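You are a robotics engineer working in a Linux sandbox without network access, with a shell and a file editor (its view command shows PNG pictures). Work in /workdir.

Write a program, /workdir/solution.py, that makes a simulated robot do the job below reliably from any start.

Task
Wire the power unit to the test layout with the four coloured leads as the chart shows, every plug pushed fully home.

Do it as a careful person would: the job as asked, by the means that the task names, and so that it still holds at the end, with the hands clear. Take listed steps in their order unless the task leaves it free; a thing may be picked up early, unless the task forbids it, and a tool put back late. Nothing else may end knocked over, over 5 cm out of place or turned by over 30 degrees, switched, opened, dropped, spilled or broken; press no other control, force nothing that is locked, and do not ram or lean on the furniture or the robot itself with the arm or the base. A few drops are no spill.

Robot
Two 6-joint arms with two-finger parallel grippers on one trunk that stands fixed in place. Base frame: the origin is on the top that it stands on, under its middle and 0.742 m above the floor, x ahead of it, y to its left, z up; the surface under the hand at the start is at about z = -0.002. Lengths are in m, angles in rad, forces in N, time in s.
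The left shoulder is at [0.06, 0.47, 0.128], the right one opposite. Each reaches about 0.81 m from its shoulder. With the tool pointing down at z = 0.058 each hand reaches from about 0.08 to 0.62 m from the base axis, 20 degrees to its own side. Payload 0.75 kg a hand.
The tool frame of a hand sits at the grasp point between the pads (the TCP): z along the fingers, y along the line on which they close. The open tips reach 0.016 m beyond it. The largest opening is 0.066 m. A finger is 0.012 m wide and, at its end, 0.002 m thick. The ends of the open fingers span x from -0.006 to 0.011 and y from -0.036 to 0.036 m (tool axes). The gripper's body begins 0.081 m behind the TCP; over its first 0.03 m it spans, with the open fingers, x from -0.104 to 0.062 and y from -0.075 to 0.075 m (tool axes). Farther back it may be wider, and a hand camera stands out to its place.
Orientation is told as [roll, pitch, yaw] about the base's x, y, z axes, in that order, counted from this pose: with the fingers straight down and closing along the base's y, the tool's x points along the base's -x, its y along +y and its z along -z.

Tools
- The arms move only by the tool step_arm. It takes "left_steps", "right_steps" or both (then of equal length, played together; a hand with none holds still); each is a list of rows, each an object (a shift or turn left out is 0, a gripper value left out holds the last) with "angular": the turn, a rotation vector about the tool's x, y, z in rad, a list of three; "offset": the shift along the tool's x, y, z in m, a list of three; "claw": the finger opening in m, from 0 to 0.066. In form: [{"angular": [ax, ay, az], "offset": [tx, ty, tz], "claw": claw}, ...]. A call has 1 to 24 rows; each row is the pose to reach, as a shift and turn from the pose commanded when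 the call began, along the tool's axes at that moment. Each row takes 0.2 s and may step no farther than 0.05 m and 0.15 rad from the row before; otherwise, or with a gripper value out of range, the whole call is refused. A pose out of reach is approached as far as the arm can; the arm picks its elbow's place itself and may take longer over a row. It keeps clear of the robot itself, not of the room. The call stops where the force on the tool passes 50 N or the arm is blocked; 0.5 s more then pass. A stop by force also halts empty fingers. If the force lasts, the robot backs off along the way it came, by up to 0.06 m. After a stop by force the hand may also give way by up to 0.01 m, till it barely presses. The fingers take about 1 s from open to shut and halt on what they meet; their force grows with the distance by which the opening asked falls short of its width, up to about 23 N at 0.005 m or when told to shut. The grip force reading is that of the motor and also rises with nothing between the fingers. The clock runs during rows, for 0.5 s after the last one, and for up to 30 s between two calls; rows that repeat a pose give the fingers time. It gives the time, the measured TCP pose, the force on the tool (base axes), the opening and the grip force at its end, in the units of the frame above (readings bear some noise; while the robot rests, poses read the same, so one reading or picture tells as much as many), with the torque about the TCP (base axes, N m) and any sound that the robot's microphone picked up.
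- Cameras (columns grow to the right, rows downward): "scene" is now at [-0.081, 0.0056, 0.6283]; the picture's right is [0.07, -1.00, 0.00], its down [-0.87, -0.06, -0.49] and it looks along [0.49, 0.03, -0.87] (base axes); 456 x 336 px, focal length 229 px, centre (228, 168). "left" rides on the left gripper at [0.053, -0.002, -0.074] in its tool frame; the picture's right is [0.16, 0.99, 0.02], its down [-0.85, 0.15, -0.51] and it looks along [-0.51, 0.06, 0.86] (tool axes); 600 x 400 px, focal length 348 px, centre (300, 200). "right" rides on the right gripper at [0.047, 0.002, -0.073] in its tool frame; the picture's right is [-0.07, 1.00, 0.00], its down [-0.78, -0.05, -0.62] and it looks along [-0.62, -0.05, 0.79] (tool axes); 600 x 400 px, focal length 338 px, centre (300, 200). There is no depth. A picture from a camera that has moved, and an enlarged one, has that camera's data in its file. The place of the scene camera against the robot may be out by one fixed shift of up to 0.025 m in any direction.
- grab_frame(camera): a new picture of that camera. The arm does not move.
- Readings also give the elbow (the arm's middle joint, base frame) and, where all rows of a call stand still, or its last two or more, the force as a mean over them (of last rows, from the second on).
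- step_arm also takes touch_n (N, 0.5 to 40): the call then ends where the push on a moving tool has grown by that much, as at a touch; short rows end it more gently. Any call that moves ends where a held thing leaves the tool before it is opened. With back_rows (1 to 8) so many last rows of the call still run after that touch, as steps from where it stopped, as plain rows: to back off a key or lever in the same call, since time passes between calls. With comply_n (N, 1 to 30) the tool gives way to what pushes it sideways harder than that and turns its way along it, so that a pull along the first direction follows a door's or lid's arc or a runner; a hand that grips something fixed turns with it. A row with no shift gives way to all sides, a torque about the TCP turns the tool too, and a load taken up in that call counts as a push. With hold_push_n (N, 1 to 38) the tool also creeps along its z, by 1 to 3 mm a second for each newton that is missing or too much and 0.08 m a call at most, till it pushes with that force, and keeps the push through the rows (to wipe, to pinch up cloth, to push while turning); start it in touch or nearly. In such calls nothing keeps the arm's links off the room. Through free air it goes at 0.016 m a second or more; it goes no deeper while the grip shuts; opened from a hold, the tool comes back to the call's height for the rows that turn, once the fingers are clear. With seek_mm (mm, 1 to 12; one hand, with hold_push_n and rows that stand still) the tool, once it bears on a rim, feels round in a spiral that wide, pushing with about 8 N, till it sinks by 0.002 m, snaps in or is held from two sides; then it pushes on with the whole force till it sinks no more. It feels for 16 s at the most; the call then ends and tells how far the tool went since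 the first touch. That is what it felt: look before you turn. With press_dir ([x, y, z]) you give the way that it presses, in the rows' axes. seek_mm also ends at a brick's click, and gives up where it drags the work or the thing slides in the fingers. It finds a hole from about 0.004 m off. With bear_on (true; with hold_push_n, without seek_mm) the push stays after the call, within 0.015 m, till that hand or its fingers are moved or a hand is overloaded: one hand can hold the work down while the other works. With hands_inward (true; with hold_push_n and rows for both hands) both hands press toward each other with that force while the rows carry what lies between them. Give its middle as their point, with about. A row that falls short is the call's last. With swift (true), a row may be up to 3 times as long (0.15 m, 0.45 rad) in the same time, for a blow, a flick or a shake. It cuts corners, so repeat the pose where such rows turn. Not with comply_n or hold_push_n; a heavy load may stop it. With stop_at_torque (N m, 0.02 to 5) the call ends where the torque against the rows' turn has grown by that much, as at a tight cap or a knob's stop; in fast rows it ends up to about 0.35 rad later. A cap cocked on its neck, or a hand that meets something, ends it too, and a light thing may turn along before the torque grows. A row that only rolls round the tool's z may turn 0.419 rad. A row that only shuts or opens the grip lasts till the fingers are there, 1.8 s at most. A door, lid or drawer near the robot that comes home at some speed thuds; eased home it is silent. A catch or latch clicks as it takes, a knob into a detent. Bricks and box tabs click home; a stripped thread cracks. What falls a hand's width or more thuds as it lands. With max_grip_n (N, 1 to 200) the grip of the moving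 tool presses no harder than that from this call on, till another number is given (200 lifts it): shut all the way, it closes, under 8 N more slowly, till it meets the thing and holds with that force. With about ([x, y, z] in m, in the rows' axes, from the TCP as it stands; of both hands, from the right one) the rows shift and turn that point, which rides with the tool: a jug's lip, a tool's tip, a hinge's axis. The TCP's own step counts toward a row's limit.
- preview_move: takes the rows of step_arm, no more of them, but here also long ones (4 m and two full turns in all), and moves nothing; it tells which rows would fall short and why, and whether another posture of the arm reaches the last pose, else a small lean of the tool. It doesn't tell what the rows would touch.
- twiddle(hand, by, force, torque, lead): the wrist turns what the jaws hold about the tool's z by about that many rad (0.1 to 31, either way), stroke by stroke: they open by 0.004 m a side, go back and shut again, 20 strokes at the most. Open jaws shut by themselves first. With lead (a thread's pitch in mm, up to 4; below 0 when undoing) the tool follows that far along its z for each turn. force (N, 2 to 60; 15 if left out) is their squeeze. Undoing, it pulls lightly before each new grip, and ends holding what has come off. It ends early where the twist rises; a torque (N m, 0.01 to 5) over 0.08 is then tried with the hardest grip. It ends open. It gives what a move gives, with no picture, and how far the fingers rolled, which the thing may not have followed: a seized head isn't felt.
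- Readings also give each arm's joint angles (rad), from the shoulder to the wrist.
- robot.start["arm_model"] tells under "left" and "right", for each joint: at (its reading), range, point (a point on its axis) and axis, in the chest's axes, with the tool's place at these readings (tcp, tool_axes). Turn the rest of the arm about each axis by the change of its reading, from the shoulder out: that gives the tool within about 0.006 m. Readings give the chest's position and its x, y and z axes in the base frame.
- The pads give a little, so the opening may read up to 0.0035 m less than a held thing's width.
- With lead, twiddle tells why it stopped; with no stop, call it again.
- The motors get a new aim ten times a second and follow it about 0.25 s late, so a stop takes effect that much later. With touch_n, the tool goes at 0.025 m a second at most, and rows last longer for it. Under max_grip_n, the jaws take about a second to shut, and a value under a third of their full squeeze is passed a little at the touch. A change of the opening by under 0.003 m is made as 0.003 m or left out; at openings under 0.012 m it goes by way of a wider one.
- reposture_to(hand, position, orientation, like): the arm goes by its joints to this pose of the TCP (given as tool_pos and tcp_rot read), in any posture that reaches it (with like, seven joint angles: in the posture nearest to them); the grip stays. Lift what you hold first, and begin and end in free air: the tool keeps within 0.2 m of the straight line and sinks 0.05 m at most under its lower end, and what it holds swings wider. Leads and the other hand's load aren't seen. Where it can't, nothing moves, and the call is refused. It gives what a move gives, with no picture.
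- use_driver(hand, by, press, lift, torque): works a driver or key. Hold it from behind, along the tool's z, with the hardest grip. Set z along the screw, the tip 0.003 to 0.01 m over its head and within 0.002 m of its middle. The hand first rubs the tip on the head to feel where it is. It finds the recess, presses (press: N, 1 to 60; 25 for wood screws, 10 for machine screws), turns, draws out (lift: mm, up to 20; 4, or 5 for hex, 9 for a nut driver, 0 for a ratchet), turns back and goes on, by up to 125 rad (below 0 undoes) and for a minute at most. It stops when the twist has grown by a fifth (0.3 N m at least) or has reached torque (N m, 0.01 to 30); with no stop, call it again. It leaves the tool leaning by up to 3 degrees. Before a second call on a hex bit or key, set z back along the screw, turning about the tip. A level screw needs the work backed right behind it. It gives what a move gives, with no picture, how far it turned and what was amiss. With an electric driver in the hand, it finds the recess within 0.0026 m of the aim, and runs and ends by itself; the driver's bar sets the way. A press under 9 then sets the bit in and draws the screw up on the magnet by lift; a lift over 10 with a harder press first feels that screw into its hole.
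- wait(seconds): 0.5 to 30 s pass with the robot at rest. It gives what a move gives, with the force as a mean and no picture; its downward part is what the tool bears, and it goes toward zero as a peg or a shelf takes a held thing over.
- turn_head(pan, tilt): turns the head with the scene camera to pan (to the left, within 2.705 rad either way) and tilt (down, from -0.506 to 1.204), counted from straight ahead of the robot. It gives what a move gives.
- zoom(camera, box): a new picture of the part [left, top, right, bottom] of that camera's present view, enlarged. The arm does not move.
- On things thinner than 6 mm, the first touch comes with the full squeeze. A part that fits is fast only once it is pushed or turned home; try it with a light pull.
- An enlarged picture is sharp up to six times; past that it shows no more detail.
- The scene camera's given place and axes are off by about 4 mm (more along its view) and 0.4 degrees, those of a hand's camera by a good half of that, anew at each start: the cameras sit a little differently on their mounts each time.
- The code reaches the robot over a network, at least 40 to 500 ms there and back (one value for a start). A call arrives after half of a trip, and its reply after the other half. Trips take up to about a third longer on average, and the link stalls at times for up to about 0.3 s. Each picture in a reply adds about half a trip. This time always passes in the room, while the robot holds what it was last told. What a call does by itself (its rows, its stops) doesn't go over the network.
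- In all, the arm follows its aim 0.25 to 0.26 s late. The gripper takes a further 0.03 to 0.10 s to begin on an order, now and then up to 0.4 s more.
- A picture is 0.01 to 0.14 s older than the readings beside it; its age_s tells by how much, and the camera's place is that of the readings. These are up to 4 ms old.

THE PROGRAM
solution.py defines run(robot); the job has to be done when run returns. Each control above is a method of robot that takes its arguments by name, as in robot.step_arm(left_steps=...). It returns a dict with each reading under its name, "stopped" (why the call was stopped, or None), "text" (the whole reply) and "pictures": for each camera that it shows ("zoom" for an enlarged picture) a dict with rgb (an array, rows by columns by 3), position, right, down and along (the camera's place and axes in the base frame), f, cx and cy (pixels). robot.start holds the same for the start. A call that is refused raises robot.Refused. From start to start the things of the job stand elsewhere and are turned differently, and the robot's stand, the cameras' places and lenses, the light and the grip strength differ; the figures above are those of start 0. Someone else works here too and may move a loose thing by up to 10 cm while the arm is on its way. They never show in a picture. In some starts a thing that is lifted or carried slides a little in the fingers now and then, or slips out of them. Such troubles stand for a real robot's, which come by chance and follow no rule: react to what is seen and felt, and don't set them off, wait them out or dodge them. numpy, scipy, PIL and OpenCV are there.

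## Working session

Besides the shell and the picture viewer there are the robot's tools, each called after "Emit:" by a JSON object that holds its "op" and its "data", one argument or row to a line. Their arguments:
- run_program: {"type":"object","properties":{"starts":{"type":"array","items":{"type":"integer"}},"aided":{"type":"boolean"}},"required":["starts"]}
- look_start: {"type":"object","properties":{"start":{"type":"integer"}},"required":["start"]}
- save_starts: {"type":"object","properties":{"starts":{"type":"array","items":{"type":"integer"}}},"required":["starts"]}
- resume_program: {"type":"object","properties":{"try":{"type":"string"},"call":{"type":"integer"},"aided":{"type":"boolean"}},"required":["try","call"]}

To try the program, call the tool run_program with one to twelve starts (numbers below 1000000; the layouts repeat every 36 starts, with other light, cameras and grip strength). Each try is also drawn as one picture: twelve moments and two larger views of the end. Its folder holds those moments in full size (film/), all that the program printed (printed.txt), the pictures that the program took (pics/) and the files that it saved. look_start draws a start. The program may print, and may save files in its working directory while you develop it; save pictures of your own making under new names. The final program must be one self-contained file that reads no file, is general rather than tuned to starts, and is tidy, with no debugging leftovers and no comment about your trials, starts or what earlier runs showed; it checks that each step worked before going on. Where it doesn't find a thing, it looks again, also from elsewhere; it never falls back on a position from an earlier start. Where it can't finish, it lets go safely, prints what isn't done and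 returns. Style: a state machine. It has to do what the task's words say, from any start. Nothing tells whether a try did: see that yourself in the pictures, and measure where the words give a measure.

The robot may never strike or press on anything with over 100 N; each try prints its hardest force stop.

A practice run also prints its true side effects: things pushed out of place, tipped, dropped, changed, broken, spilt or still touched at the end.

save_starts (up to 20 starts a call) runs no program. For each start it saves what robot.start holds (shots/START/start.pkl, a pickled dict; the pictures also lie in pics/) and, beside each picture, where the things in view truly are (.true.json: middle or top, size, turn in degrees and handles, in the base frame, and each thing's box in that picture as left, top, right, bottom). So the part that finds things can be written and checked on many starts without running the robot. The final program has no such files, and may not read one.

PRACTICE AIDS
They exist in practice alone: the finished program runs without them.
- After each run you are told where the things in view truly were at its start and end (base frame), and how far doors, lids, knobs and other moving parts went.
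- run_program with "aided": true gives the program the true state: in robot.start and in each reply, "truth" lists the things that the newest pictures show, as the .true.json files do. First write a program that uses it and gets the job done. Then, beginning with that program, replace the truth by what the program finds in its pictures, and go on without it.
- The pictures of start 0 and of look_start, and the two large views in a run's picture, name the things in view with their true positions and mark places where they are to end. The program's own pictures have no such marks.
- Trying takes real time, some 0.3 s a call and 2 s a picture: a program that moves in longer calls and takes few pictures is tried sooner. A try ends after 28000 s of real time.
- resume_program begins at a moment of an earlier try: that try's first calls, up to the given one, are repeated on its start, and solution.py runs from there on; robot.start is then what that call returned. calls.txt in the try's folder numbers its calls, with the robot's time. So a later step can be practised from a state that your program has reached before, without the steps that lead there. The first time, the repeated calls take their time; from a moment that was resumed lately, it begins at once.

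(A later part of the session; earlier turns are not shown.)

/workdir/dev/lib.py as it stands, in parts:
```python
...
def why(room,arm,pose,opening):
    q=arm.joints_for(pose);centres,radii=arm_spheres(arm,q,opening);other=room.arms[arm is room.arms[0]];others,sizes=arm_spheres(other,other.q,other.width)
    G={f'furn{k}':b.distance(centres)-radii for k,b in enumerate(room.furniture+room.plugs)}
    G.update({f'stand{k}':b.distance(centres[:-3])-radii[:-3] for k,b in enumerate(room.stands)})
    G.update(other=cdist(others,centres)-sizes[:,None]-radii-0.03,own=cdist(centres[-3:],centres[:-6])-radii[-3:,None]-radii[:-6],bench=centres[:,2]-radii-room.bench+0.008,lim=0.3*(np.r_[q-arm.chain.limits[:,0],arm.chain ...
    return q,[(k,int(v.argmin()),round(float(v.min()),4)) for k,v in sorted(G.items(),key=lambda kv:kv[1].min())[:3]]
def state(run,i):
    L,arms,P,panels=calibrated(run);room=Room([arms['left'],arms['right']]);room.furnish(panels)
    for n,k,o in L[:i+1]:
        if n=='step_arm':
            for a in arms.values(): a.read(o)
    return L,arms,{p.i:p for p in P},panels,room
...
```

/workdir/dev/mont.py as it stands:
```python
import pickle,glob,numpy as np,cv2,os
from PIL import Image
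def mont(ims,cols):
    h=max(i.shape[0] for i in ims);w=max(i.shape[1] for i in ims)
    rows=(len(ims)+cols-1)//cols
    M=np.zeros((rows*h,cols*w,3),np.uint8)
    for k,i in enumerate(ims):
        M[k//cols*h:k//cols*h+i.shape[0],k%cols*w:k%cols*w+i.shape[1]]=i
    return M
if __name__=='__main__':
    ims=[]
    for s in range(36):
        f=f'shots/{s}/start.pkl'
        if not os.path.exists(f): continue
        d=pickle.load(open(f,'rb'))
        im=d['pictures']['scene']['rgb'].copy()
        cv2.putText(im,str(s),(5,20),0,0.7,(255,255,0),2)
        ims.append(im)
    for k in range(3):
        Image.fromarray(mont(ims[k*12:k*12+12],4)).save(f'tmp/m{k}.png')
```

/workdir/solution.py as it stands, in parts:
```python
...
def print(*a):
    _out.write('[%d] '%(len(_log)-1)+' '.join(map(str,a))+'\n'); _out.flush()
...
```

```bash
cd /workdir && cat dev/src/50_plugs.py dev/src/52_leads.py dev/src/60_chart.py dev/src/65_grasps.py; cat dev/wrap.txt dev/build.sh dev/w.sh dev/v.sh dev/r.sh dev/lib.py dev/pp.py
```

```text
# ---------------------------------------------------------------- plugs and cords

# How far a plug may stray from a guess: along and about its own x, y, z, and in size.
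LYING = (0.01, 0.01, 0.003, 0.1, 0.05, 0.3, 0.03)
HELD = (0.005, 0.003, 0.004, 0.03, 0.2, 0.05, 0.001)
SEATED = (0.005, 0.002, 0.0002, 0.1, 0.03, 0.03, 0.001)


def tint(picture, colour):
    """How strongly each pixel has a lead's colour; the bench's brightness counts as one."""
    if colour not in picture.tints:
        balanced = cv2.GaussianBlur(picture.rgb / picture.arm.white, (0, 0), 0.5 if picture.f < 500 else 1.2)
        hue, saturation, value = cv2.split(cv2.cvtColor(balanced.astype(np.float32), cv2.COLOR_RGB2HSV))
        lead_hue, lead_saturation = LEADS[colour]
        like = np.clip((32 - abs((hue - lead_hue + 180) % 360 - 180)) / 14, 0, 1)
        picture.tints[colour] = like * value * np.clip(2 * saturation / lead_saturation - 0.6, 0, 1)
    return picture.tints[colour]


def circle_at(x, radius):
    angles = np.linspace(0, 2 * np.pi, 24, endpoint=False)
    return np.column_stack([np.full(24, x), radius * np.cos(angles), radius * np.sin(angles)])


def rounded_box(half, radius):
    ball = np.vstack([circle_at(np.sin(a), np.cos(a)) for a in np.linspace(-np.pi / 2, np.pi / 2, 9)])
    corners = np.array(list(product((-1, 1), repeat=3)))
    return np.vstack([c * (np.array(half) - radius) + radius * ball[np.all(ball * c > -1e-9, 1)] for c in corners])


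@dataclass(eq=False)
class Plug:
    """A plug: the middle of its body with x toward the pin, and the body's width, which scales the rest."""

    colour: str
    pose: Pose
    width: float
    match: float = 0.0          # the share of its outline that the pictures bear out
    beside: np.ndarray = None   # points of the leads that lie round it

    FACE, TIP, TAIL = 1.075, 1.775, -1.9
    BODY = rounded_box((FACE, 0.5, 0.5), 0.165)
    BOOT = np.vstack([circle_at(-FACE, 0.335), circle_at(TAIL, 0.205)])
    CORD = np.vstack([circle_at(TAIL + 0.05, 0.22), circle_at(TAIL - 1, 0.3)])

    def point(self, along):
        return self.pose.outer([along * self.width, 0, 0])

    def pixels(self, picture, points):
        return picture.project(self.pose.outer(points * self.width))

    def outline(self, picture):
        """Points of the model on its coloured outline, and the outline's normals in the picture."""
        hulls = []
        for part in (self.BODY, self.BOOT, self.CORD):
            pixels = self.pixels(picture, part).astype(np.float32)
            order = cv2.convexHull(pixels, returnPoints=False)[:, 0]
            hulls.append((part[np.r_[order, order[0]]], pixels[np.r_[order, order[0]]]))
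        points, normals = [], []
        for (part, pixels), count in zip(hulls, (80, 30)):
            sides = np.diff(pixels, axis=0)
            run = np.r_[0, np.cumsum(np.linalg.norm(sides, axis=1))]
            for at in np.interp((np.arange(count) + 0.5) / count * run[-1], run, np.arange(len(run))):
                k, t = int(at), at % 1
                pixel = (pixels[k] + t * sides[k]).tolist()
                if all(other is pixels or cv2.pointPolygonTest(other, pixel, False) < 0 for _, other in hulls):
                    points.append(part[k] + t * (part[k + 1] - part[k]))
                    normals.append([sides[k, 1], -sides[k, 0]])
        return np.array(points), unit(np.array(normals))

    def edges(self, picture, reach):
        """Looks across the outline for the colour's edge: model points, normals, pixels found, share found."""
        points, normals = self.outline(picture)
        scale = picture.f / np.linalg.norm(self.pose.p - picture.camera.p)
        steps = np.linspace(-1, 1, 2 * int(reach * scale) + 9) * (int(reach * scale) + 4)
        lines = self.pixels(picture, points)[:, None] + normals[:, None] * steps[:, None]
        profiles = np.sqrt(sample(tint(picture, self.colour), lines) + 0.05)
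        fall = ndimage.gaussian_filter1d(-profiles, 1.5, axis=1, order=1, mode="nearest")
        best = (fall * (1 - 0.4 * (steps / steps[-1]) ** 2)).argmax(1)
        rows = np.arange(len(points))
        found = fall[rows, best] > 0.022
        return points[found], normals[found] / scale, lines[rows, best][found], found.mean()

    def changed(self, change):
        """Shifted along and turned about its own axes (six numbers), and grown by a share (the seventh)."""
        return Plug(self.colour, self.pose @ Pose(change[:3], turn(change[3:6])), self.width * (1 + change[6]))

    def fitted(self, pictures, spread):
        """The plug that fits the pictures; `spread` tells how far each number may stray from this one's."""
        def misfits(values):
            plug = self.changed(values * spread)
            return [((plug.pixels(picture, points) - pixels) * normals).sum(1)
                    for picture, (points, normals, pixels, _) in zip(pictures, edges)]

        def residuals(values):
            ratio = np.concatenate(misfits(values)) / noise
            return np.r_[0.3 * np.sign(ratio) * np.sqrt(np.log1p(ratio ** 2)) * noise / 0.0001, values]

        values = np.zeros(7)
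        for limit in np.geomspace(0.0035, 0.0006, 5):
            edges = [self.changed(values * spread).edges(picture, limit) for picture in pictures]
            noise = limit / 4
            values = least_squares(residuals, values, method="lm", max_nfev=60).x
        plug = self.changed(values * spread)
        plug.match = min(edge[3] * np.sum(abs(misfit) < 0.0004) / max(len(misfit), 1)
                         for misfit, edge in zip(misfits(values), edges))
        return plug


def best_fit(guesses, picture, spread, enough):
    """Fits one guess after the other till one matches well enough; gives the best."""
    fits = []
    for guess in guesses:
        fits.append(guess.fitted([picture], spread))
        if fits[-1].match > enough:
            break
    return max(fits, key=lambda fit: fit.match)


def lead_points(picture, room, colour):
    """Where on the bench the picture shows a lead, and half the lead's thickness at each of these points."""
    mask = cv2.medianBlur((tint(picture, colour) > 0.22).astype(np.uint8), 3)
    rays, eye = picture.rays(np.column_stack([columns, rows])), picture.camera
    keep = rays[:, 2] < -0.35
    for height in (0.2, 0.13, 0.07, SOCKET_HEIGHT, 0.005):
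        points = eye.p + rays * (room.bench + height - eye.p[2]) / np.minimum(rays[:, 2:], -0.35)
        for block in room.furniture + room.plugs + room.stands:
            keep &= block.distance(points) > 0
    inside = cv2.distanceTransform(mask, cv2.DIST_L2, 5)[rows, columns] - 0.7
    return points[keep], (inside * eye.inner(points)[:, 2] / picture.f)[keep]


def thinned(points, step):
    return np.unique(np.round(points / step), axis=0) * step


def plug_spots(points, thickness):
    """The middles of the places where a lead is as thick as a plug."""
    thick, spots = points[thickness > 0.0042], []
    while len(thick):
        near = np.linalg.norm(thick - thick[0], axis=1) < 0.03
        spots.append(thick[near].mean(0))
        thick = thick[~near]
    return spots


def plug_near(picture, room, colour, place, width):
    """The plug of a colour that lies nearest to a place in an enlarged picture, or None."""
    points, thickness = lead_points(picture, room, colour)
    spots = plug_spots(points, thickness)
    if not spots:
        return None
    middle = min(spots, key=lambda spot: np.linalg.norm(spot - place))

    def filled(yaw):
        x, y, _ = Pose.level(middle, yaw).inner(points[::5]).T / width
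        return np.sum((abs(y) < np.where(x > -Plug.FACE, 0.55, 0.3)) & (x < Plug.FACE) & (x > Plug.TAIL - 0.3))

    yaw = max(np.linspace(-np.pi, np.pi, 72), key=filled)
    guesses = [Plug(colour, Pose.level([*middle[:2], room.bench + width / 2], yaw + about), width)
               for about in (0, np.pi)]
    plug = best_fit(guesses, picture, LYING, 0.92)
    others = [lead_points(picture, room, other)[0] for other in LEADS if other != colour]
    plug.beside = thinned(np.vstack(others + [points[abs(plug.pose.inner(points)[:, 1]) > 0.013]]), 0.001)
    return plug


# ---------------------------------------------------------------- chart

def lettering(rgb):
    """The light word in the middle of a dark patch, cut out and scaled to a common size; None if there is none."""
    grey = cv2.GaussianBlur(cv2.cvtColor(rgb, cv2.COLOR_RGB2GRAY), (0, 0), 0.8)
    _, light = cv2.threshold(grey, 0, 1, cv2.THRESH_OTSU)
    boxes = cv2.connectedComponentsWithStats(light)[2][1:, :4]
    low, high = boxes[:, :2], boxes[:, :2] + boxes[:, 2:]
    letters = (boxes[:, 3] > 0.2 * len(grey)) & np.all((low > 0) & (high < grey.shape[::-1]), axis=1)
    if not letters.any():
        return None
    (left, top), (right, bottom) = low[letters].min(0), high[letters].max(0)
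    word = cv2.resize(grey[top:bottom, left:right].astype(np.float32), (96, 24), interpolation=cv2.INTER_AREA)
    word = cv2.GaussianBlur(word, (0, 0), 1.2).ravel()
    return unit(word - word.mean())


def socket_label(picture, panel, index):
    """The lettering over a socket."""
    half = 0.53 * panel.spacing
    grid = front_grid(panel.socket(index), half, -half, 0.031, 0.005, 0.00025)
    return lettering(picture.colours_at(grid))


def chart_labels(picture, sheet):
    """The chart's dark label boxes: the colour of the line that ends at each, its lettering and its place."""
    grid = front_grid(sheet, 0.45, -0.45, 0.3, -0.05, 0.001)
    pixels = picture.project(grid).astype(np.float32)
    grey = cv2.cvtColor(picture.colours_at(grid), cv2.COLOR_RGB2GRAY)
    square, labels = np.float32([[0, 0], [1, 0], [1, 1], [0, 1]]), []
    for level in np.array([0.8, 0.6, 1.0]) * picture.arm.white.mean():
        dark = (grey < level).astype(np.uint8)
        _, parts, stats, _ = cv2.connectedComponentsWithStats(1 - dark)
        dark |= (stats[:, 4] < 900)[parts]
        dark = cv2.morphologyEx(dark, cv2.MORPH_OPEN, np.ones((15, 5), np.uint8))
        for contour in cv2.findContours(dark, cv2.RETR_LIST, cv2.CHAIN_APPROX_NONE)[0]:
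            area, contour = cv2.contourArea(contour), contour[:, 0]
            corners = contour[np.argmax(contour @ (2 * square.T - 1), axis=0)]
            place = grid[corners[:, 1], corners[:, 0]].mean(0)
            if (not 900 < area < 9000 or abs(cv2.contourArea(corners) / area - 1) > 0.1
                    or any(np.linalg.norm(place - label[2]) < 0.01 for label in labels)):
                continue
            to_picture = cv2.getPerspectiveTransform(square, pixels[corners[:, 1], corners[:, 0]])

            def patch(left, right):
                spots = np.stack(np.meshgrid(np.linspace(left, right, 160), np.linspace(0.02, 0.98, 60)), -1)
                return cv2.perspectiveTransform(spots, to_picture).astype(np.float32)

            line, colour = max((sample(tint(picture, colour), patch(*side)).mean(), colour)
                               for colour in LEADS for side in ((-0.35, -0.1), (1.1, 1.35)))
            word = lettering(cv2.remap(picture.rgb, patch(0.01, 0.99), None, cv2.INTER_CUBIC))
            if line > 0.04 and word is not None:
                labels.append((colour, word, place))
    return labels


def match_labels(chart, names):
    """The socket for each lead's colour on one panel, or None while the chart's labels leave a doubt."""
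    likeness = np.array([[max([word @ name for shown, word, _ in chart if shown == colour for name in words],
                              default=0.0) for words in names] for colour in LEADS])
    best = likeness.argmax(1)
    runner_up, winner = np.sort(likeness, axis=1).T[-2:]
    note("   labels", best, winner.round(2), runner_up.round(2))
    if len(set(best)) < len(LEADS) or winner.min() < 0.7 or (winner - runner_up).min() < 0.1:
        return None
    return dict(zip(LEADS, best))


# ---------------------------------------------------------------- grasps

PLUGGING_TILTS = (0.38, 0.27, 0.5)


@dataclass
class Grasp:
    """A way to take a plug by its sides. One that is not fit for plugging in serves to lay it out better."""

    about: float = 0.0
    tilt: float = PLUGGING_TILTS[0]
    roll: float = 0.0
    along: float = -0.002
    opening: float = 0.027

    def cost(self, tilts):
        fit = self.about == 0 and self.tilt in tilts and abs(self.roll) < 0.3
        return (3 * (not fit) + abs(self.tilt - tilts[0] * fit) + 8 * abs(self.roll)
                + 200 * abs(self.along - Grasp.along) + 100 * (Grasp.opening - self.opening))

    def pose(self, plug, height=0.0):
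        yaw = plug.pose.yaw + self.about
        axes, up = hand_axes(yaw, self.tilt, self.roll), turn(self.roll * heading(yaw)) @ UP
        tips = np.array(list(product((-0.004, 0.008), (-self.opening / 2, self.opening / 2), [0.016])))
        sunk = max(0.0, 0.0005 - plug.width / 2 - ((tips - GRIP) @ axes[2]).min())
        return Pose.putting(GRIP, plug.pose.outer([self.along, 0, 0]) + (height + sunk) * up, axes)

    def has_room(self, plug):
        x, y, _ = Pose.level(plug.pose.p, plug.pose.yaw).inner(plug.beside).T
        return np.sum((abs(x - self.along) < 0.0075) & (abs(y) < self.opening / 2 + 0.0035)) < 4


GRASPS = [Grasp(*values) for values in product(
    (0, np.pi), PLUGGING_TILTS + (0.0, -0.25, -0.5), (0, 0.11, -0.11, 0.25, -0.25, 0.42, -0.42),
    (-0.002, -0.006, 0.002, 0.007), (0.027, 0.021))]


def best_grasp(room, arm, plug, tilts):
    for grasp in sorted(GRASPS, key=lambda grasp: grasp.cost(tilts)):
        if grasp.has_room(plug) and all(room.allows(arm, grasp.pose(plug, height), grasp.opening, 0.005)
                                        for height in (0.0, LIFT)):
            return grasp
    return None


def plugging_tilts(room, arm, socket):
    """The tilts of the fingers with which an arm can serve a socket, with something to spare."""
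    def works(tilt, place):
        return room.allows(arm, Pose.putting(GRIP, socket.outer(place), hand_axes(socket.yaw, tilt)), 0.012, 0.001)

    return [tilt for tilt in PLUGGING_TILTS if all(works(tilt + spare, place) for spare, place in product(
        (-0.06, 0.03), ([-0.016, 0, 0], [-0.04, 0, 0.02])))]


def cord_pinch(room, arm, cord, others, near):
    """A pose that pinches the cord where it lies free, as close to a place as can be; None if there is none."""
    spots = thinned(cord, 0.008)
    for spot in spots[np.argsort(np.linalg.norm(spots - near, axis=1))]:
        piece = cord[np.linalg.norm(cord - spot, axis=1) < 0.016]
        middle = piece.mean(0)
        if (len(piece) < 20 or not 0.035 < np.linalg.norm(middle - near) < 0.25
                or cdist([middle], others).min(initial=1.0) < 0.016):
            continue
        direction = np.linalg.svd(piece - middle)[2][0]
        for roll, tilt, about in product((0, 0.25, -0.25), (0.0, 0.2, -0.2, -0.45), (0, np.pi)):
            axes = hand_axes(np.arctan2(direction[1], direction[0]) + about, tilt, roll)
            pose = Pose.putting(GRIP, np.r_[middle[:2], room.bench + 0.004], axes)
            if all(room.allows(arm, pose.shifted(height * UP), 0.018, 0.004) for height in (0.0, LIFT)):
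                return pose
    return None




# ---- development wrapper
import pickle as _pickle, builtins as _b, traceback as _tb, time as _time
np.set_printoptions(precision=4,suppress=True,linewidth=200)
_out=open('out.txt','w'); _log=[]
def print(*a):
    _out.write('[%d] '%(len(_log)-1)+' '.join(map(str,a))+'\n'); _out.flush()
note=print
def say(g): return '%s %s ypr %s w %.2f m %.2f'%(g.colour,(g.pose.p*1000).round(1),Rotation.from_matrix(g.pose.R).as_euler('ZYX',degrees=True).round(1),g.width*1000,g.match)
def keep(j): _pickle.dump(({a.name:a.errors for a in j.arms},[p.values for p in j.panels]),open('cal.pkl','wb'))
class _Rec:
    def __init__(s,robot):
        s.r=robot; s.start=robot.start; s.Refused=robot.Refused; s.f=open('log.pkl','wb'); s.put('start',{},robot.start)
    def put(s,n,k,o):
        d={a:b for a,b in o.items() if a!='pictures'}
        d['pictures']={c:{a:b for a,b in p.items() if a!='rgb'} for c,p in o.get('pictures',{}).items()}
        _log.append(n); _pickle.dump((n,k,d),s.f); s.f.flush()
        if 'truth' in o: s.truth=o['truth']
        for line in o['text'].split('\n') if n in('step_arm','wait') else []:
            if not line.startswith(('t:','left_','right_','chest','head','left joints','right joints','stops so','heard: snap','hardest press')): print('   !!',line)
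    def __getattr__(s,n):
        def f(**k):
            o=getattr(s.r,n)(**k); s.put(n,k,o); return o
        return f
_run=run
def run(robot):
    try: _run(_Rec(robot))
    except Exception:
        print(_tb.format_exc()); _b.print(_tb.format_exc()[-600:])
    print('cpu',_time.process_time())
cd /workdir; cat dev/src/*.py dev/wrap.txt > solution.py; python3 -m py_compile solution.py
# short view: troubles and pushes only
for r in "$@"; do echo "--- $r"; sh /workdir/dev/v.sh $r | grep -v -e ' seen ' -e ' held ' -e ' hole ' -e ' seat ' -e ' both ' -e 'shut 0.01[01]' -e labels -e ' cpu ' | sed 's/\(CAL 0.....[0-9]\)[0-9]*\( \[[^]]*\]\).*/\1\2/' | cut -c1-130 | awk '/PUSHED 0 True/{s=s" "$5; next}{print} END{print "ok:" s}'; done
grep -v -e settle -e ' push ' -e ' spot ' -e option -e 'hardest press' -e '== ' /workdir/runs/$1/out.txt | sed 's/  */ /g; s/\[ /[/g; s/ \]/]/g' | cut -c1-170
grep -v 'hardest' /workdir/runs/$1/out.txt | sed 's/  */ /g; s/\[ /[/g; s/ \]/]/g; s/about=//; s/tilt=//; s/roll=//; s/along=//; s/opening=//' | awk -F'[][]' -v a=$2 -v b=$3 '$2>=a && $2<=b' | cut -c1-120
import glob,pickle,json,os,sys
sys.path.insert(0,'/workdir/dev')
from mont import mont,Image
def note(*a): print(*a)
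exec(compile(''.join(open(f).read() for f in sorted(glob.glob('/workdir/dev/src/*.py'))),'src','exec'))
np.set_printoptions(precision=4,suppress=True,linewidth=200)
class Lazy(dict):
    def __missing__(s,k):
        if k=='rgb': return np.array(Image.open(s['file']).convert('RGB'))
        raise KeyError(k)
def load(run):
    if not run.startswith('/'): run='/workdir/runs/'+run
    L=[]
    with open(run+'/log.pkl','rb') as f:
        while True:
            try:L.append(pickle.load(f))
            except EOFError:break
    fs=sorted(glob.glob(run+'/pics/*.png'),key=lambda f:int(os.path.basename(f).split('_')[0]))
    js=[json.load(open(f[:-3]+'json')) for f in fs];k=0
    for i,(n,_,o) in enumerate(L):
        for c,p in o['pictures'].items():
            p=o['pictures'][c]=Lazy(p)
            for j in range(k if i else 0,len(fs)):
                if fs[j].endswith(c+'.png') and np.allclose(js[j]['position'],p['position']) and js[j]['f']==p['f']:
                    p['file']=fs[j];k=max(k,j+1);break
    return L
class Fake:
    def __init__(s,L): s.start=L[0][2]
def pictures(L,arms=None):
    arms=arms or {h:Arm(Fake(L),h) for h in('left','right')};P=[]
    for i,(n,k,o) in enumerate(L):
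        if n=='step_arm':
            for a in arms.values(): a.read(o)
        for c,p in o['pictures'].items():
            h=k.get('camera',c)
            if h in arms and 'file' in p: P.append(Picture(arms[h],p));P[-1].i=i;P[-1].file=p['file']
    return arms,P
def show(ims,cols,sc=1):
    M=mont(ims,cols)
    if sc!=1: M=cv2.resize(M,None,fx=sc,fy=sc,interpolation=cv2.INTER_AREA)
    Image.fromarray(M).save('/workdir/tmp/m.png')
def label(im,t):
    cv2.putText(im,str(t),(4,22),0,0.7,(255,0,255),2);return im
def calibrated(run):
    L=load(run);arms,P=pictures(L);E,V=pickle.load(open(f'/workdir/runs/{run}/cal.pkl','rb'))
    for h,a in arms.items():
        a.errors=E[h];a.white=np.median(np.concatenate([p.rgb[:60:3,::3].reshape(-1,3) for p in [p for p in P if p.arm is a and p.f<400][:12]]),0)
    return L,arms,P,[Panel(v) for v in V]
def table_z(s):
    from truth import things
    return [t for t in things(s%36) if 'chart' in t['name']][0]['foot_top_z'][0]
def draw(plug,p,im=None,c=(255,255,255)):
    im=p.rgb.copy() if im is None else im
    for u in plug.pixels(p,plug.outline(p)[0]): cv2.circle(im,tuple((u*8).round().astype(int).tolist()),14,c,-1,cv2.LINE_AA,3)
    cv2.circle(im,tuple(p.project(plug.point(Plug.TIP)).round().astype(int).tolist()),4,(255,0,255),-1)
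    return im
def say(g): return '%s %s ypr %s w %.2f m %.2f'%(g.colour,(g.pose.p*1000).round(1),Rotation.from_matrix(g.pose.R).as_euler('ZYX',degrees=True).round(1),g.width*1000,g.match)
def why(room,arm,pose,opening):
    q=arm.joints_for(pose);centres,radii=arm_spheres(arm,q,opening);other=room.arms[arm is room.arms[0]];others,sizes=arm_spheres(other,other.q,other.width)
    G={f'furn{k}':b.distance(centres)-radii for k,b in enumerate(room.furniture+room.plugs)}
    G.update({f'stand{k}':b.distance(centres[:-3])-radii[:-3] for k,b in enumerate(room.stands)})
    G.update(other=cdist(others,centres)-sizes[:,None]-radii-0.03,own=cdist(centres[-3:],centres[:-6])-radii[-3:,None]-radii[:-6],bench=centres[:,2]-radii-room.bench+0.008,lim=0.3*(np.r_[q-arm.chain.limits[:,0],arm.chain.limits[:,1]-q,q[[2,4]]-0.25]-0.04))
    return q,[(k,int(v.argmin()),round(float(v.min()),4)) for k,v in sorted(G.items(),key=lambda kv:kv[1].min())[:3]]
def state(run,i):
    L,arms,P,panels=calibrated(run);room=Room([arms['left'],arms['right']]);room.furnish(panels)
    for n,k,o in L[:i+1]:
        if n=='step_arm':
            for a in arms.values(): a.read(o)
    return L,arms,{p.i:p for p in P},panels,room
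def true_room(s):
    from truth import things
    c=[t for t in things(s) if 'chart' in t['name']][0]
    yaw=np.radians([v for k,v in c.items() if 'turn' in k or 'yaw' in k][0]+90)
    F=Pose.level([*c['centre'][:2],c['foot_top_z'][0]+0.033],yaw)
    panels=[Panel([*F.outer([-0.225,0.205,0]),yaw,0.053]),Panel([*F.outer([-0.225,-0.158,0]),yaw,0.067])]
    st=pickle.load(open(f'/workdir/shots/{s}/start.pkl','rb'))
    class R: start=st
    arms=[Arm(R,'left'),Arm(R,'right')]
    for a in arms: a.q=a.joints_for(Pose(np.array([0.33,0.34*a.side,0.26]),hand_axes(0,-0.2)))
    room=Room(arms);room.furnish(panels)
    return arms,panels,room
import sys
from lib import *
run=sys.argv[1];cols=int(sys.argv[2]);sc=float(sys.argv[3]);want=[int(x) for x in sys.argv[4:]]
L=load(run);ims=[]
for i in want:
    for c,p in L[i][2]['pictures'].items():
        ims.append(label(np.ascontiguousarray(p['rgb'][::-1,::-1]),i))
show(ims,cols,sc)
```

```bash
cd /workdir && sh dev/w.sh 017_start14 017_start22 017_start26 2>&1 | cut -c1-200 | head -150
```

```text
--- 017_start14
[63] CAL 0.00036 [44, 34]
[70] serve red left [0.38, 0.27]
[264] shut 0.0122 [0.88 1.1 6.45]
[316] shut 0.014 [-3.32 1.77 4.95]
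[318] lay at [0.275 0.26 -0.0015] 1.4905769302201772
[352] shut 0.0137 [-3.52 1.59 6.02]
[354] lay at [0.305 0.335 -0.0015] 0.9355917809713159
[439] shut 0.0126 [0.3 -0.44 1.25]
[441] lay at [0.23 0.185 -0.0012] 1
[467] approach: the red plug is no longer where it was
[585] drag [0.1916 0.2434 0.0089] [0.2118 0.0589 0.036]
[593] shut 0.0022 [0.47 0.05 6.81]
[615] drag [0.2241 0.1414 0.0089] [0.2679 0.192 0.0359]
[623] shut 0.0025 [-2.25 1.11 7.88]
[644] approach: the red plug is no longer where it was
[659] drag [0.2111 0.1363 0.0089] [0.165 0.0213 0.0362]
[668] shut 0.0025 [-3.05 4.24 11.58]
[689] approach: the red plug is no longer where it was
[706] approach: the red plug is no longer where it was
[722] approach: the red plug is no longer where it was
[736] drag [0.2382 -0.0194 0.0089] [0.251 0.1822 0.0364]
[745] shut 0.0025 [-0.27 0.72 4.04]
[747] !! stopped in row 3 (left hand): the force on the tool changed by as much as was asked; the commanded pose now lies on the r
[747] drag_clear: left arm stopped in row 3 (left hand): the force on the tool changed by as much as was asked; the commanded pose
[768] approach: the red plug is no longer where it was
[784] approach: the red plug is no longer where it was
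[786] Not done: the red lead is not plugged into the power unit.
ok: [-0.1 [0.7 [0.1 [0.9 [0.5 [-0.1 [1.
--- 017_start22
[58] CAL 0.00042 [42, 38]
[65] serve red left [0.38, 0.27]
[203] shut 0.012 [-1.08 0.79 4.24]
[251] approach: the yellow plug is no longer where it was
[271] approach: the yellow plug is no longer where it was
[290] approach: the yellow plug is no longer where it was
[305] drag [0.1025 -0.1158 0.0077] [0.2042 -0.0942 0.0348]
[312] shut 0.0018 [-0.58 -3.11 8.52]
[400] lay at [0.275 0.29 -0.0026] 1.5267465948532761
[536] !! left hand out of reach, approached as far as the arm can: row 2 (row 2: the arm would meet the robot's body; short by 0.0
[537] !! left hand out of reach, approached as far as the arm can: row 1 (row 1: the arm would meet the robot's body; short by 0.0
[538] !! left hand out of reach, approached as far as the arm can: row 1 (row 1: the arm would meet the robot's body; short by 0.0
[539] shut 0.0 [-0.32 0.08 0.83]
[539] pick_up: the fingers did not close on the yellow plug
[544] scan_bench: the left arm fell short of its goal
[567] !! left hand out of reach, approached as far as the arm can: row 2 (row 2: the arm would meet the robot's body; short by 0.0
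[568] !! left hand out of reach, approached as far as the arm can: row 1 (row 1: the arm would meet the robot's body; short by 0.0
[569] !! left hand out of reach, approached as far as the arm can: row 1 (row 1: the arm would meet the robot's body; short by 0.0
[570] shut 0.0 [-0.1 0.22 0.58]
[570] pick_up: the fingers did not close on the yellow plug
[575] scan_bench: the left arm fell short of its goal
[593] approach: the left arm fell short of its goal
[596] scan_bench: the left arm fell short of its goal
[611] approach: the left arm fell short of its goal
[614] scan_bench: the left arm fell short of its goal
[633] approach: the left arm fell short of its goal
[636] scan_bench: the left arm fell short of its goal
[638] Not done: the blue lead is not plugged into the power unit.
[638] Not done: the yellow lead is not plugged into the power unit.
ok: [0.3 [0.8 [0.9 [-0.6 [-1. [-0.
--- 017_start26
[56] CAL 0.00031 [53, 40]
[63] serve red left [0.38, 0.27]
[71] serve blue left [0.38, 0.27, 0.5]
[196] lay at [0.17 0.005 0.0024] -1.2457399161616722
[395] !! left hand out of reach, approached as far as the arm can: row 3 (row 3: the arm would meet the robot's body; short by 0.0
[396] !! left hand out of reach, approached as far as the arm can: row 1 (row 1: the arm would meet the robot's body; short by 0.0
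[397] !! left hand out of reach, approached as far as the arm can: row 1 (row 1: the arm would meet the robot's body; short by 0.0
[398] !! left hand out of reach, approached as far as the arm can: row 1 (row 1: the arm would meet the robot's body; short by 0.0
[399] !! left hand out of reach, approached as far as the arm can: row 1 (row 1: the arm would meet the robot's body; short by 0.0
[400] shut 0.0 [-0.37 -0.72 0.52]
[400] pick_up: the fingers did not close on the yellow plug
[405] scan_bench: the left arm fell short of its goal
[407] scan_bench: the left arm fell short of its goal
[409] scan_bench: the left arm fell short of its goal
[414] scan_bench: the left arm fell short of its goal
[416] scan_bench: the left arm fell short of its goal
[421] scan_bench: the left arm fell short of its goal
[423] scan_bench: the left arm fell short of its goal
[428] scan_bench: the left arm fell short of its goal
[430] scan_bench: the left arm fell short of its goal
[431] !! left hand out of reach, approached as far as the arm can: row 2 (row 2: joint 5 at its end (1 is at the shoulder); short 
[432] scan_bench: the left arm fell short of its goal
[434] scan_bench: the left arm fell short of its goal
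[439] scan_bench: the left arm fell short of its goal
[441] scan_bench: the left arm fell short of its goal
[443] parking: the left arm fell short of its goal
[443] Not done: the blue lead is not plugged into the power unit.
[443] Not done: the yellow lead is not plugged into the power unit.
[443] Not done: the green lead is not plugged into the test layout.
ok: [-0.8 [-0.2 [-0.4 [1.5 [-0.3
```

```bash
cd /workdir/dev && cat > t14.py <<'E'
from lib import *
for run,idx in (('017_start17',475),('017_start22',536),('017_start26',395),('017_start31',473)):
    L,arms,P,panels,room=state(run,idx)
    print(run)
    for i in range(idx-1,idx+4):
        n,k,o=L[i]
        print(i,n,[l for l in o['text'].split('\n') if 'reach' in l], o['left_tool_pos'],o['left_tcp_rot'],o['left_joint angles'],o['left_grip_width'])
    a=arms['left']
    print(why(room,a,a.pose,a.width))
print(L[idx][2].keys())
print(L[idx][2]['text'])
E
python3 t14.py
```

```text
017_start17
474 step_arm [] [0.2255, 0.4754, 0.0244] [0.072, -0.375, 1.576] [0.358, -0.22, 0.0, 2.634, -0.391, 0.974, 2.21] 0.0267
475 step_arm ["left hand out of reach, approached as far as the arm can: row 3 (row 3: the arm would meet the robot's body; short by 0.003 m and 0.0 rad)"] [0.226, 0.4761, 0.0196] [0.065, -0.373, 1.571] [0.356, -0.208, 0.0, 2.644, -0.403, 0.944, 2.217] 0.0267
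476 step_arm ["left hand out of reach, approached as far as the arm can: row 1 (row 1: the arm would meet the robot's body; short by 0.005 m and 0.0 rad)"] [0.226, 0.4761, 0.0196] [0.065, -0.373, 1.571] [0.356, -0.208, 0.0, 2.644, -0.403, 0.944, 2.217] 0.0267
477 step_arm ["left hand out of reach, approached as far as the arm can: row 1 (row 1: the arm would meet the robot's body; short by 0.005 m and 0.0 rad)"] [0.226, 0.4761, 0.0196] [0.065, -0.373, 1.571] [0.356, -0.208, 0.0, 2.644, -0.403, 0.944, 2.217] 0.0267
478 step_arm [] [0.2258, 0.4766, 0.0192] [0.065, -0.377, 1.576] [0.356, -0.204, 0.0, 2.644, -0.407, 0.944, 2.224] 0.0118
(array([ 0.3564, -0.207 ,  2.644 , -0.4025,  0.9437,  2.216 ]), [('stand1', 20, 0.0171), ('bench', 1, 0.0215), ('furn0', 21, 0.0522)])
017_start22
535 step_arm [] [0.2213, 0.3933, 0.0257] [-0.019, -0.381, 0.951] [0.864, -0.278, 0.0, 2.679, -0.492, 0.878, 2.154] 0.0265
536 step_arm ["left hand out of reach, approached as far as the arm can: row 2 (row 2: the arm would meet the robot's body; short by 0.006 m and 0.0 rad)"] [0.2215, 0.3929, 0.0246] [-0.019, -0.379, 0.953] [0.864, -0.271, 0.0, 2.679, -0.494, 0.873, 2.159] 0.0265
537 step_arm ["left hand out of reach, approached as far as the arm can: row 1 (row 1: the arm would meet the robot's body; short by 0.008 m and 0.0 rad)"] [0.2215, 0.3929, 0.0246] [-0.019, -0.379, 0.953] [0.864, -0.271, 0.0, 2.679, -0.494, 0.873, 2.159] 0.0265
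538 step_arm ["left hand out of reach, approached as far as the arm can: row 1 (row 1: the arm would meet the robot's body; short by 0.008 m and 0.0 rad)"] [0.2215, 0.3929, 0.0246] [-0.019, -0.379, 0.953] [0.864, -0.271, 0.0, 2.679, -0.494, 0.873, 2.159] 0.0265
539 step_arm [] [0.2215, 0.3929, 0.0241] [-0.02, -0.379, 0.951] [0.862, -0.269, 0.0, 2.679, -0.494, 0.871, 2.159] 0.0
(array([ 0.862 , -0.272 ,  2.6793, -0.493 ,  0.8734,  2.157 ]), [('stand1', 20, 0.0139), ('bench', 0, 0.0243), ('furn6', 30, 0.1047)])
017_start26Traceback (most recent call last):
  File "/workdir/dev/t14.py", line 7, in <module>
    print(i,n,[l for l in o['text'].split('\n') if 'reach' in l], o['left_tool_pos'],o['left_tcp_rot'],o['left_joint angles'],o['left_grip_width'])
                                                                  ~^^^^^^^^^^^^^^^^^
KeyError: 'left_tool_pos'
```

View /workdir/runs/017_start22/film.png

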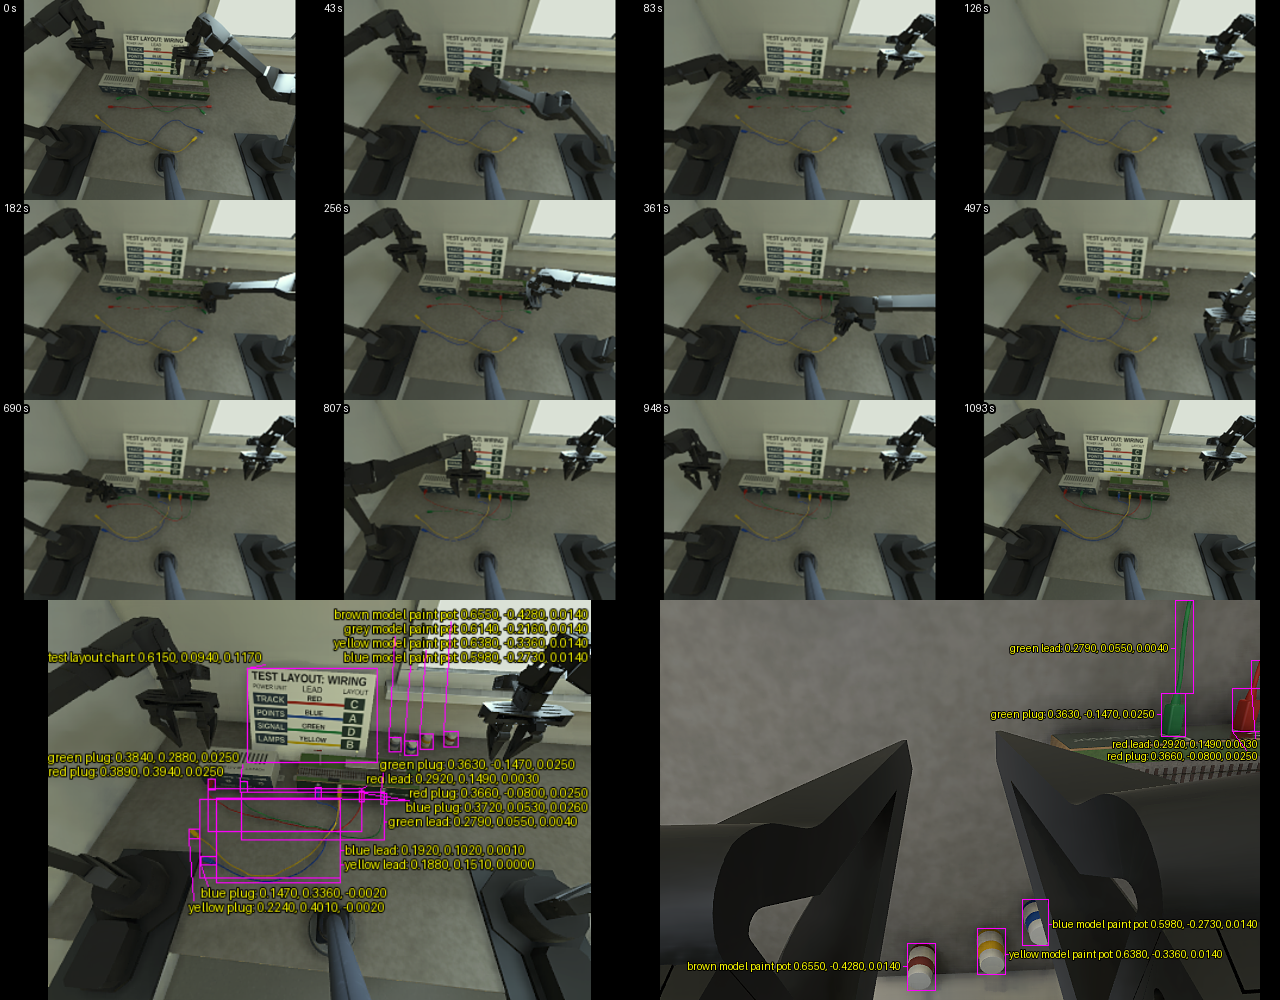

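```bash
cd /workdir && sh dev/r.sh 017_start22 236 292; sh dev/r.sh 017_start14 436 470; sh dev/r.sh 017_start14 626 724 | grep -v settle
```

```text
[237] spot yellow [0.13 -0.146 -0.004] yellow [128.1 -143.7 -2.8] ypr [-48.8 0. 2.8] w 12.90 m 0.43
[246] spot yellow [0.127 -0.142 -0.004] yellow [127.5 -143.5 -2.5] ypr [-48.9 -0.1 -1.2] w 13.04 m 1.00
[246] == choose right ('blue', 'test layout')
[246] option yellow Grasp(0, 0.38, 0, -0.002, 0.027)
[246] == approach right ('yellow', 'test layout')
[249] seen yellow [127.9 -143.7 -2.] ypr [-48.6 1.5 -0.2] w 13.06 m 1.00
[251] seen None
[251] approach: the yellow plug is no longer where it was
[251] == let_go right ('yellow', 'test layout')
[253] settle [-0. 1.9 0.2] [0. -0. -1.] 0.5
[253] == begin_round right ('yellow', 'test layout')
[253] == scan_bench right ('yellow', 'test layout')
[257] spot yellow [0.119 0.188 -0.004] yellow [116. 191.6 -2.5] ypr [-100.1 -0.1 -2.4] w 12.88 m 0.26
[258] spot yellow [0.126 -0.143 -0.004] yellow [127.7 -143.7 -2.8] ypr [-48.5 -0.1 3.4] w 12.94 m 1.00
[266] == choose right ('yellow', 'test layout')
[266] option yellow Grasp(0, 0.38, 0, -0.002, 0.027)
[266] == approach right ('yellow', 'test layout')
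[269] seen yellow [127.7 -143.9 -2.1] ypr [-48.6 0.7 0.] w 13.04 m 1.00
[271] seen None
[271] approach: the yellow plug is no longer where it was
[271] == let_go right ('yellow', 'test layout')
[273] settle [0.1 2.5 -0.3] [0. -0. -2.] 0.4
[273] == begin_round right ('yellow', 'test layout')
[273] == scan_bench right ('yellow', 'test layout')
[277] spot yellow [0.126 -0.142 -0.004] yellow [128. -143.5 -2.7] ypr [-48.7 -0. 1.8] w 12.95 m 0.94
[285] == choose right ('yellow', 'test layout')
[285] option yellow Grasp(0, 0.38, 0, -0.002, 0.027)
[285] == approach right ('yellow', 'test layout')
[288] seen yellow [127.7 -143.7 -2.1] ypr [-48.6 0.9 -0.] w 13.04 m 1.00
[290] seen None
[290] approach: the yellow plug is no longer where it was
[290] == let_go right ('yellow', 'test layout')
[292] settle [1.1 2.1 1.] [0. -0. -1.] 0.5
[292] == begin_round right ('yellow', 'test layout')
[292] == scan_bench right ('yellow', 'test layout')
[436] settle [-1. 0.9 -0.8] [-1. 1. 0.] 0.5
[437] settle [1.5 1.2 -0.5] [0. -0. 1.] 0.2
[438] settle [0.4 -0.4 0.1] [-0. 0. 1.] 0.4
[439] shut 0.0126 [0.3 -0.44 1.25]
[441] held red [2.7 0.8 -2.3] ypr [-0.2 22.5 2.5] w 13.03 m 0.95
[441] == lay_down left ('red', 'power unit')
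[441] lay at [0.23 0.185 -0.0012] 1
[446] settle [-0.2 -1.5 -0.9] [0. -0. 1.] 0.6
[446] == let_go left ('red', 'power unit')
[449] settle [3.5 -2.6 -2.1] [1. -1. -1.] 0.6
[449] == begin_round left ('red', 'power unit')
[449] == scan_bench left ('red', 'power unit')
[453] spot red [0.222 0.183 -0.003] red [224. 181.7 -1.3] ypr [-23.9 0.6 -6.2] w 12.98 m 0.80
[454] spot blue [0.12 0.333 -0.003] blue [121.6 332.1 -1.1] ypr [76.5 0.3 -0.2] w 13.11 m 1.00
[457] spot red [0.223 0.181 -0.003] red [224.4 181.3 -0.5] ypr [-23.4 -1.9 16.4] w 13.29 m 0.91
[458] spot yellow [0.21 0.409 -0.003] yellow [209. 408.6 -1.] ypr [122.1 -0.1 0.6] w 13.12 m 1.00
[464] == choose left ('red', 'power unit')
[464] option red Grasp(0, 0.38, 0, -0.002, 0.027)
[464] option blue Grasp(0, 0.38, 0, -0.002, 0.027)
[464] option yellow Grasp(0, 0.38, 0, -0.002, 0.027)
[464] == approach left ('red', 'power unit')
[467] seen red [226.5 181.6 0.3] ypr [155.5 -0.1 -2.6] w 13.32 m 0.33
[467] approach: the red plug is no longer where it was
[467] == let_go left ('red', 'power unit')
[468] == begin_round left ('red', 'power unit')
[468] == scan_bench left ('red', 'power unit')
[629] == begin_round left ('red', 'power unit')
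[629] == scan_bench left ('red', 'power unit')
[633] spot red [0.236 0.118 -0.003] red [237.6 117.1 -1.] ypr [-38.3 2.1 -24.7] w 13.29 m 0.99
[641] == choose left ('red', 'power unit')
[641] option red Grasp(0, 0.38, 0, -0.002, 0.027)
[641] == approach left ('red', 'power unit')
[644] seen red [238.4 114.6 0.8] ypr [-42. 0.5 1.9] w 13.55 m 0.28
[644] approach: the red plug is no longer where it was
[644] == let_go left ('red', 'power unit')
[645] == begin_round left ('red', 'power unit')
[645] == scan_bench left ('red', 'power unit')
[649] spot red [0.237 0.118 -0.003] red [238. 117.3 -0.8] ypr [-39. 1.2 25.9] w 13.36 m 0.88
[652] spot red [0.237 0.116 -0.003] red [238.1 116. -2.] ypr [-37.6 -0.6 -12.3] w 12.86 m 0.76
[659] spot red [0.239 0.118 -0.003] red [238.3 117. -0.8] ypr [-39.3 -0.9 -13.8] w 13.38 m 0.77
[659] == choose left ('red', 'power unit')
[659] option red None
[659] == drag_clear left ('red', 'power unit')
[659] drag [0.2111 0.1363 0.0089] [0.165 0.0213 0.0362]
[668] shut 0.0025 [-3.05 4.24 11.58]
[670] == let_go left ('red', 'power unit')
[674] == begin_round left ('red', 'power unit')
[674] == scan_bench left ('red', 'power unit')
[678] spot red [0.191 0.018 -0.003] red [192.4 17.7 -1.5] ypr [-15.9 -1.5 9.] w 13.08 m 0.99
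[686] == choose left ('red', 'power unit')
[686] option red Grasp(0, 0.38, 0, -0.002, 0.027)
[686] == approach left ('red', 'power unit')
[689] seen red [193.7 16. 1.1] ypr [-19.2 0.5 2.4] w 13.59 m 0.27
[689] approach: the red plug is no longer where it was
[689] == let_go left ('red', 'power unit')
[690] == begin_round left ('red', 'power unit')
[690] == scan_bench left ('red', 'power unit')
[694] spot red [0.19 0.018 -0.003] red [191.9 17.6 -1.7] ypr [-17.1 1.8 12.3] w 13.00 m 0.85
[697] spot red [0.19 0.016 -0.003] red [192.1 16.4 -2.] ypr [-17. 0.7 -33.4] w 12.92 m 0.99
[703] == choose left ('red', 'power unit')
[703] option red Grasp(0, 0.38, 0, -0.002, 0.027)
[703] == approach left ('red', 'power unit')
[706] seen red [194.1 15.4 -0.2] ypr [163.8 -0. 1.2] w 13.34 m 0.28
[706] approach: the red plug is no longer where it was
[706] == let_go left ('red', 'power unit')
[707] == begin_round left ('red', 'power unit')
[707] == scan_bench left ('red', 'power unit')
[711] spot red [0.191 0.018 -0.003] red [192.4 17.4 -1.9] ypr [-15.9 -0.5 1.5] w 12.93 m 0.97
[719] == choose left ('red', 'power unit')
[719] option red Grasp(0, 0.38, 0, -0.002, 0.027)
[719] == approach left ('red', 'power unit')
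[722] seen red [194.1 15.1 -0.2] ypr [163.2 -0.1 3.] w 13.34 m 0.28
[722] approach: the red plug is no longer where it was
[722] == let_go left ('red', 'power unit')
[723] == begin_round left ('red', 'power unit')
[723] == scan_bench left ('red', 'power unit')
```

```bash
cd /workdir/dev && python3 pp.py 017_start14 4 0.55 312 314 318 348 350 354 431 433 441 457 467 644 689 697 711 722 2>&1 | tail -3; sh r.sh 017_start14 305 356 | grep -v -e settle -e spot
```

```text
[306] == choose left ('blue', 'test layout')
[306] option red Grasp(3.141592653589793, 0.0, 0.42, -0.002, 0.027)
[306] option blue Grasp(0, 0.38, 0, -0.002, 0.027)
[306] option green Grasp(0, 0.38, -0.25, -0.002, 0.027)
[306] option yellow Grasp(0, 0.38, 0, -0.002, 0.027)
[306] == approach left ('red', 'power unit')
[309] seen red [355.4 292.9 -1.7] ypr [99.2 0.1 2.4] w 13.07 m 1.00
[311] seen red [355.4 292.8 -1.2] ypr [99.9 -1.1 -0.5] w 13.18 m 0.93
[311] both red [355.4 292.8 -1.5] ypr [99.4 -0.3 2.3] w 13.09 m 0.91 bench -0.0079
[311] == pick_up left ('red', 'power unit')
[316] shut 0.014 [-3.32 1.77 4.95]
[318] held red [-4.5 0.8 5.8] ypr [-179.3 -30.6 -0.5] w 13.12 m 0.64
[318] == lay_down left ('red', 'power unit')
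[318] lay at [0.275 0.26 -0.0015] 1.4905769302201772
[321] == let_go left ('red', 'power unit')
[324] == begin_round left ('red', 'power unit')
[324] == scan_bench left ('red', 'power unit')
[341] == choose left ('red', 'power unit')
[341] option red Grasp(0, 0.38, 0.11, -0.002, 0.027)
[341] option blue Grasp(0, 0.38, 0, -0.002, 0.027)
[341] option green Grasp(0, 0.38, -0.25, -0.002, 0.027)
[341] option yellow Grasp(0, 0.38, 0, -0.002, 0.027)
[341] == approach left ('green', 'power unit')
[344] seen green [338.8 390.9 -1.9] ypr [82.6 0.4 -0.1] w 13.04 m 1.00
[346] seen green [338.7 391.2 -2.1] ypr [82.8 -0.3 -0.1] w 13.05 m 1.00
[346] both green [338.6 390.7 -1.6] ypr [82.7 0.1 -0.2] w 13.03 m 1.00 bench -0.008
[346] == pick_up left ('green', 'power unit')
[352] shut 0.0137 [-3.52 1.59 6.02]
[354] held green [1. 0.7 -2.2] ypr [-0.1 24.6 3.1] w 13.09 m 0.91
[354] == lay_down left ('green', 'power unit')
[354] lay at [0.305 0.335 -0.0015] 0.9355917809713159
```

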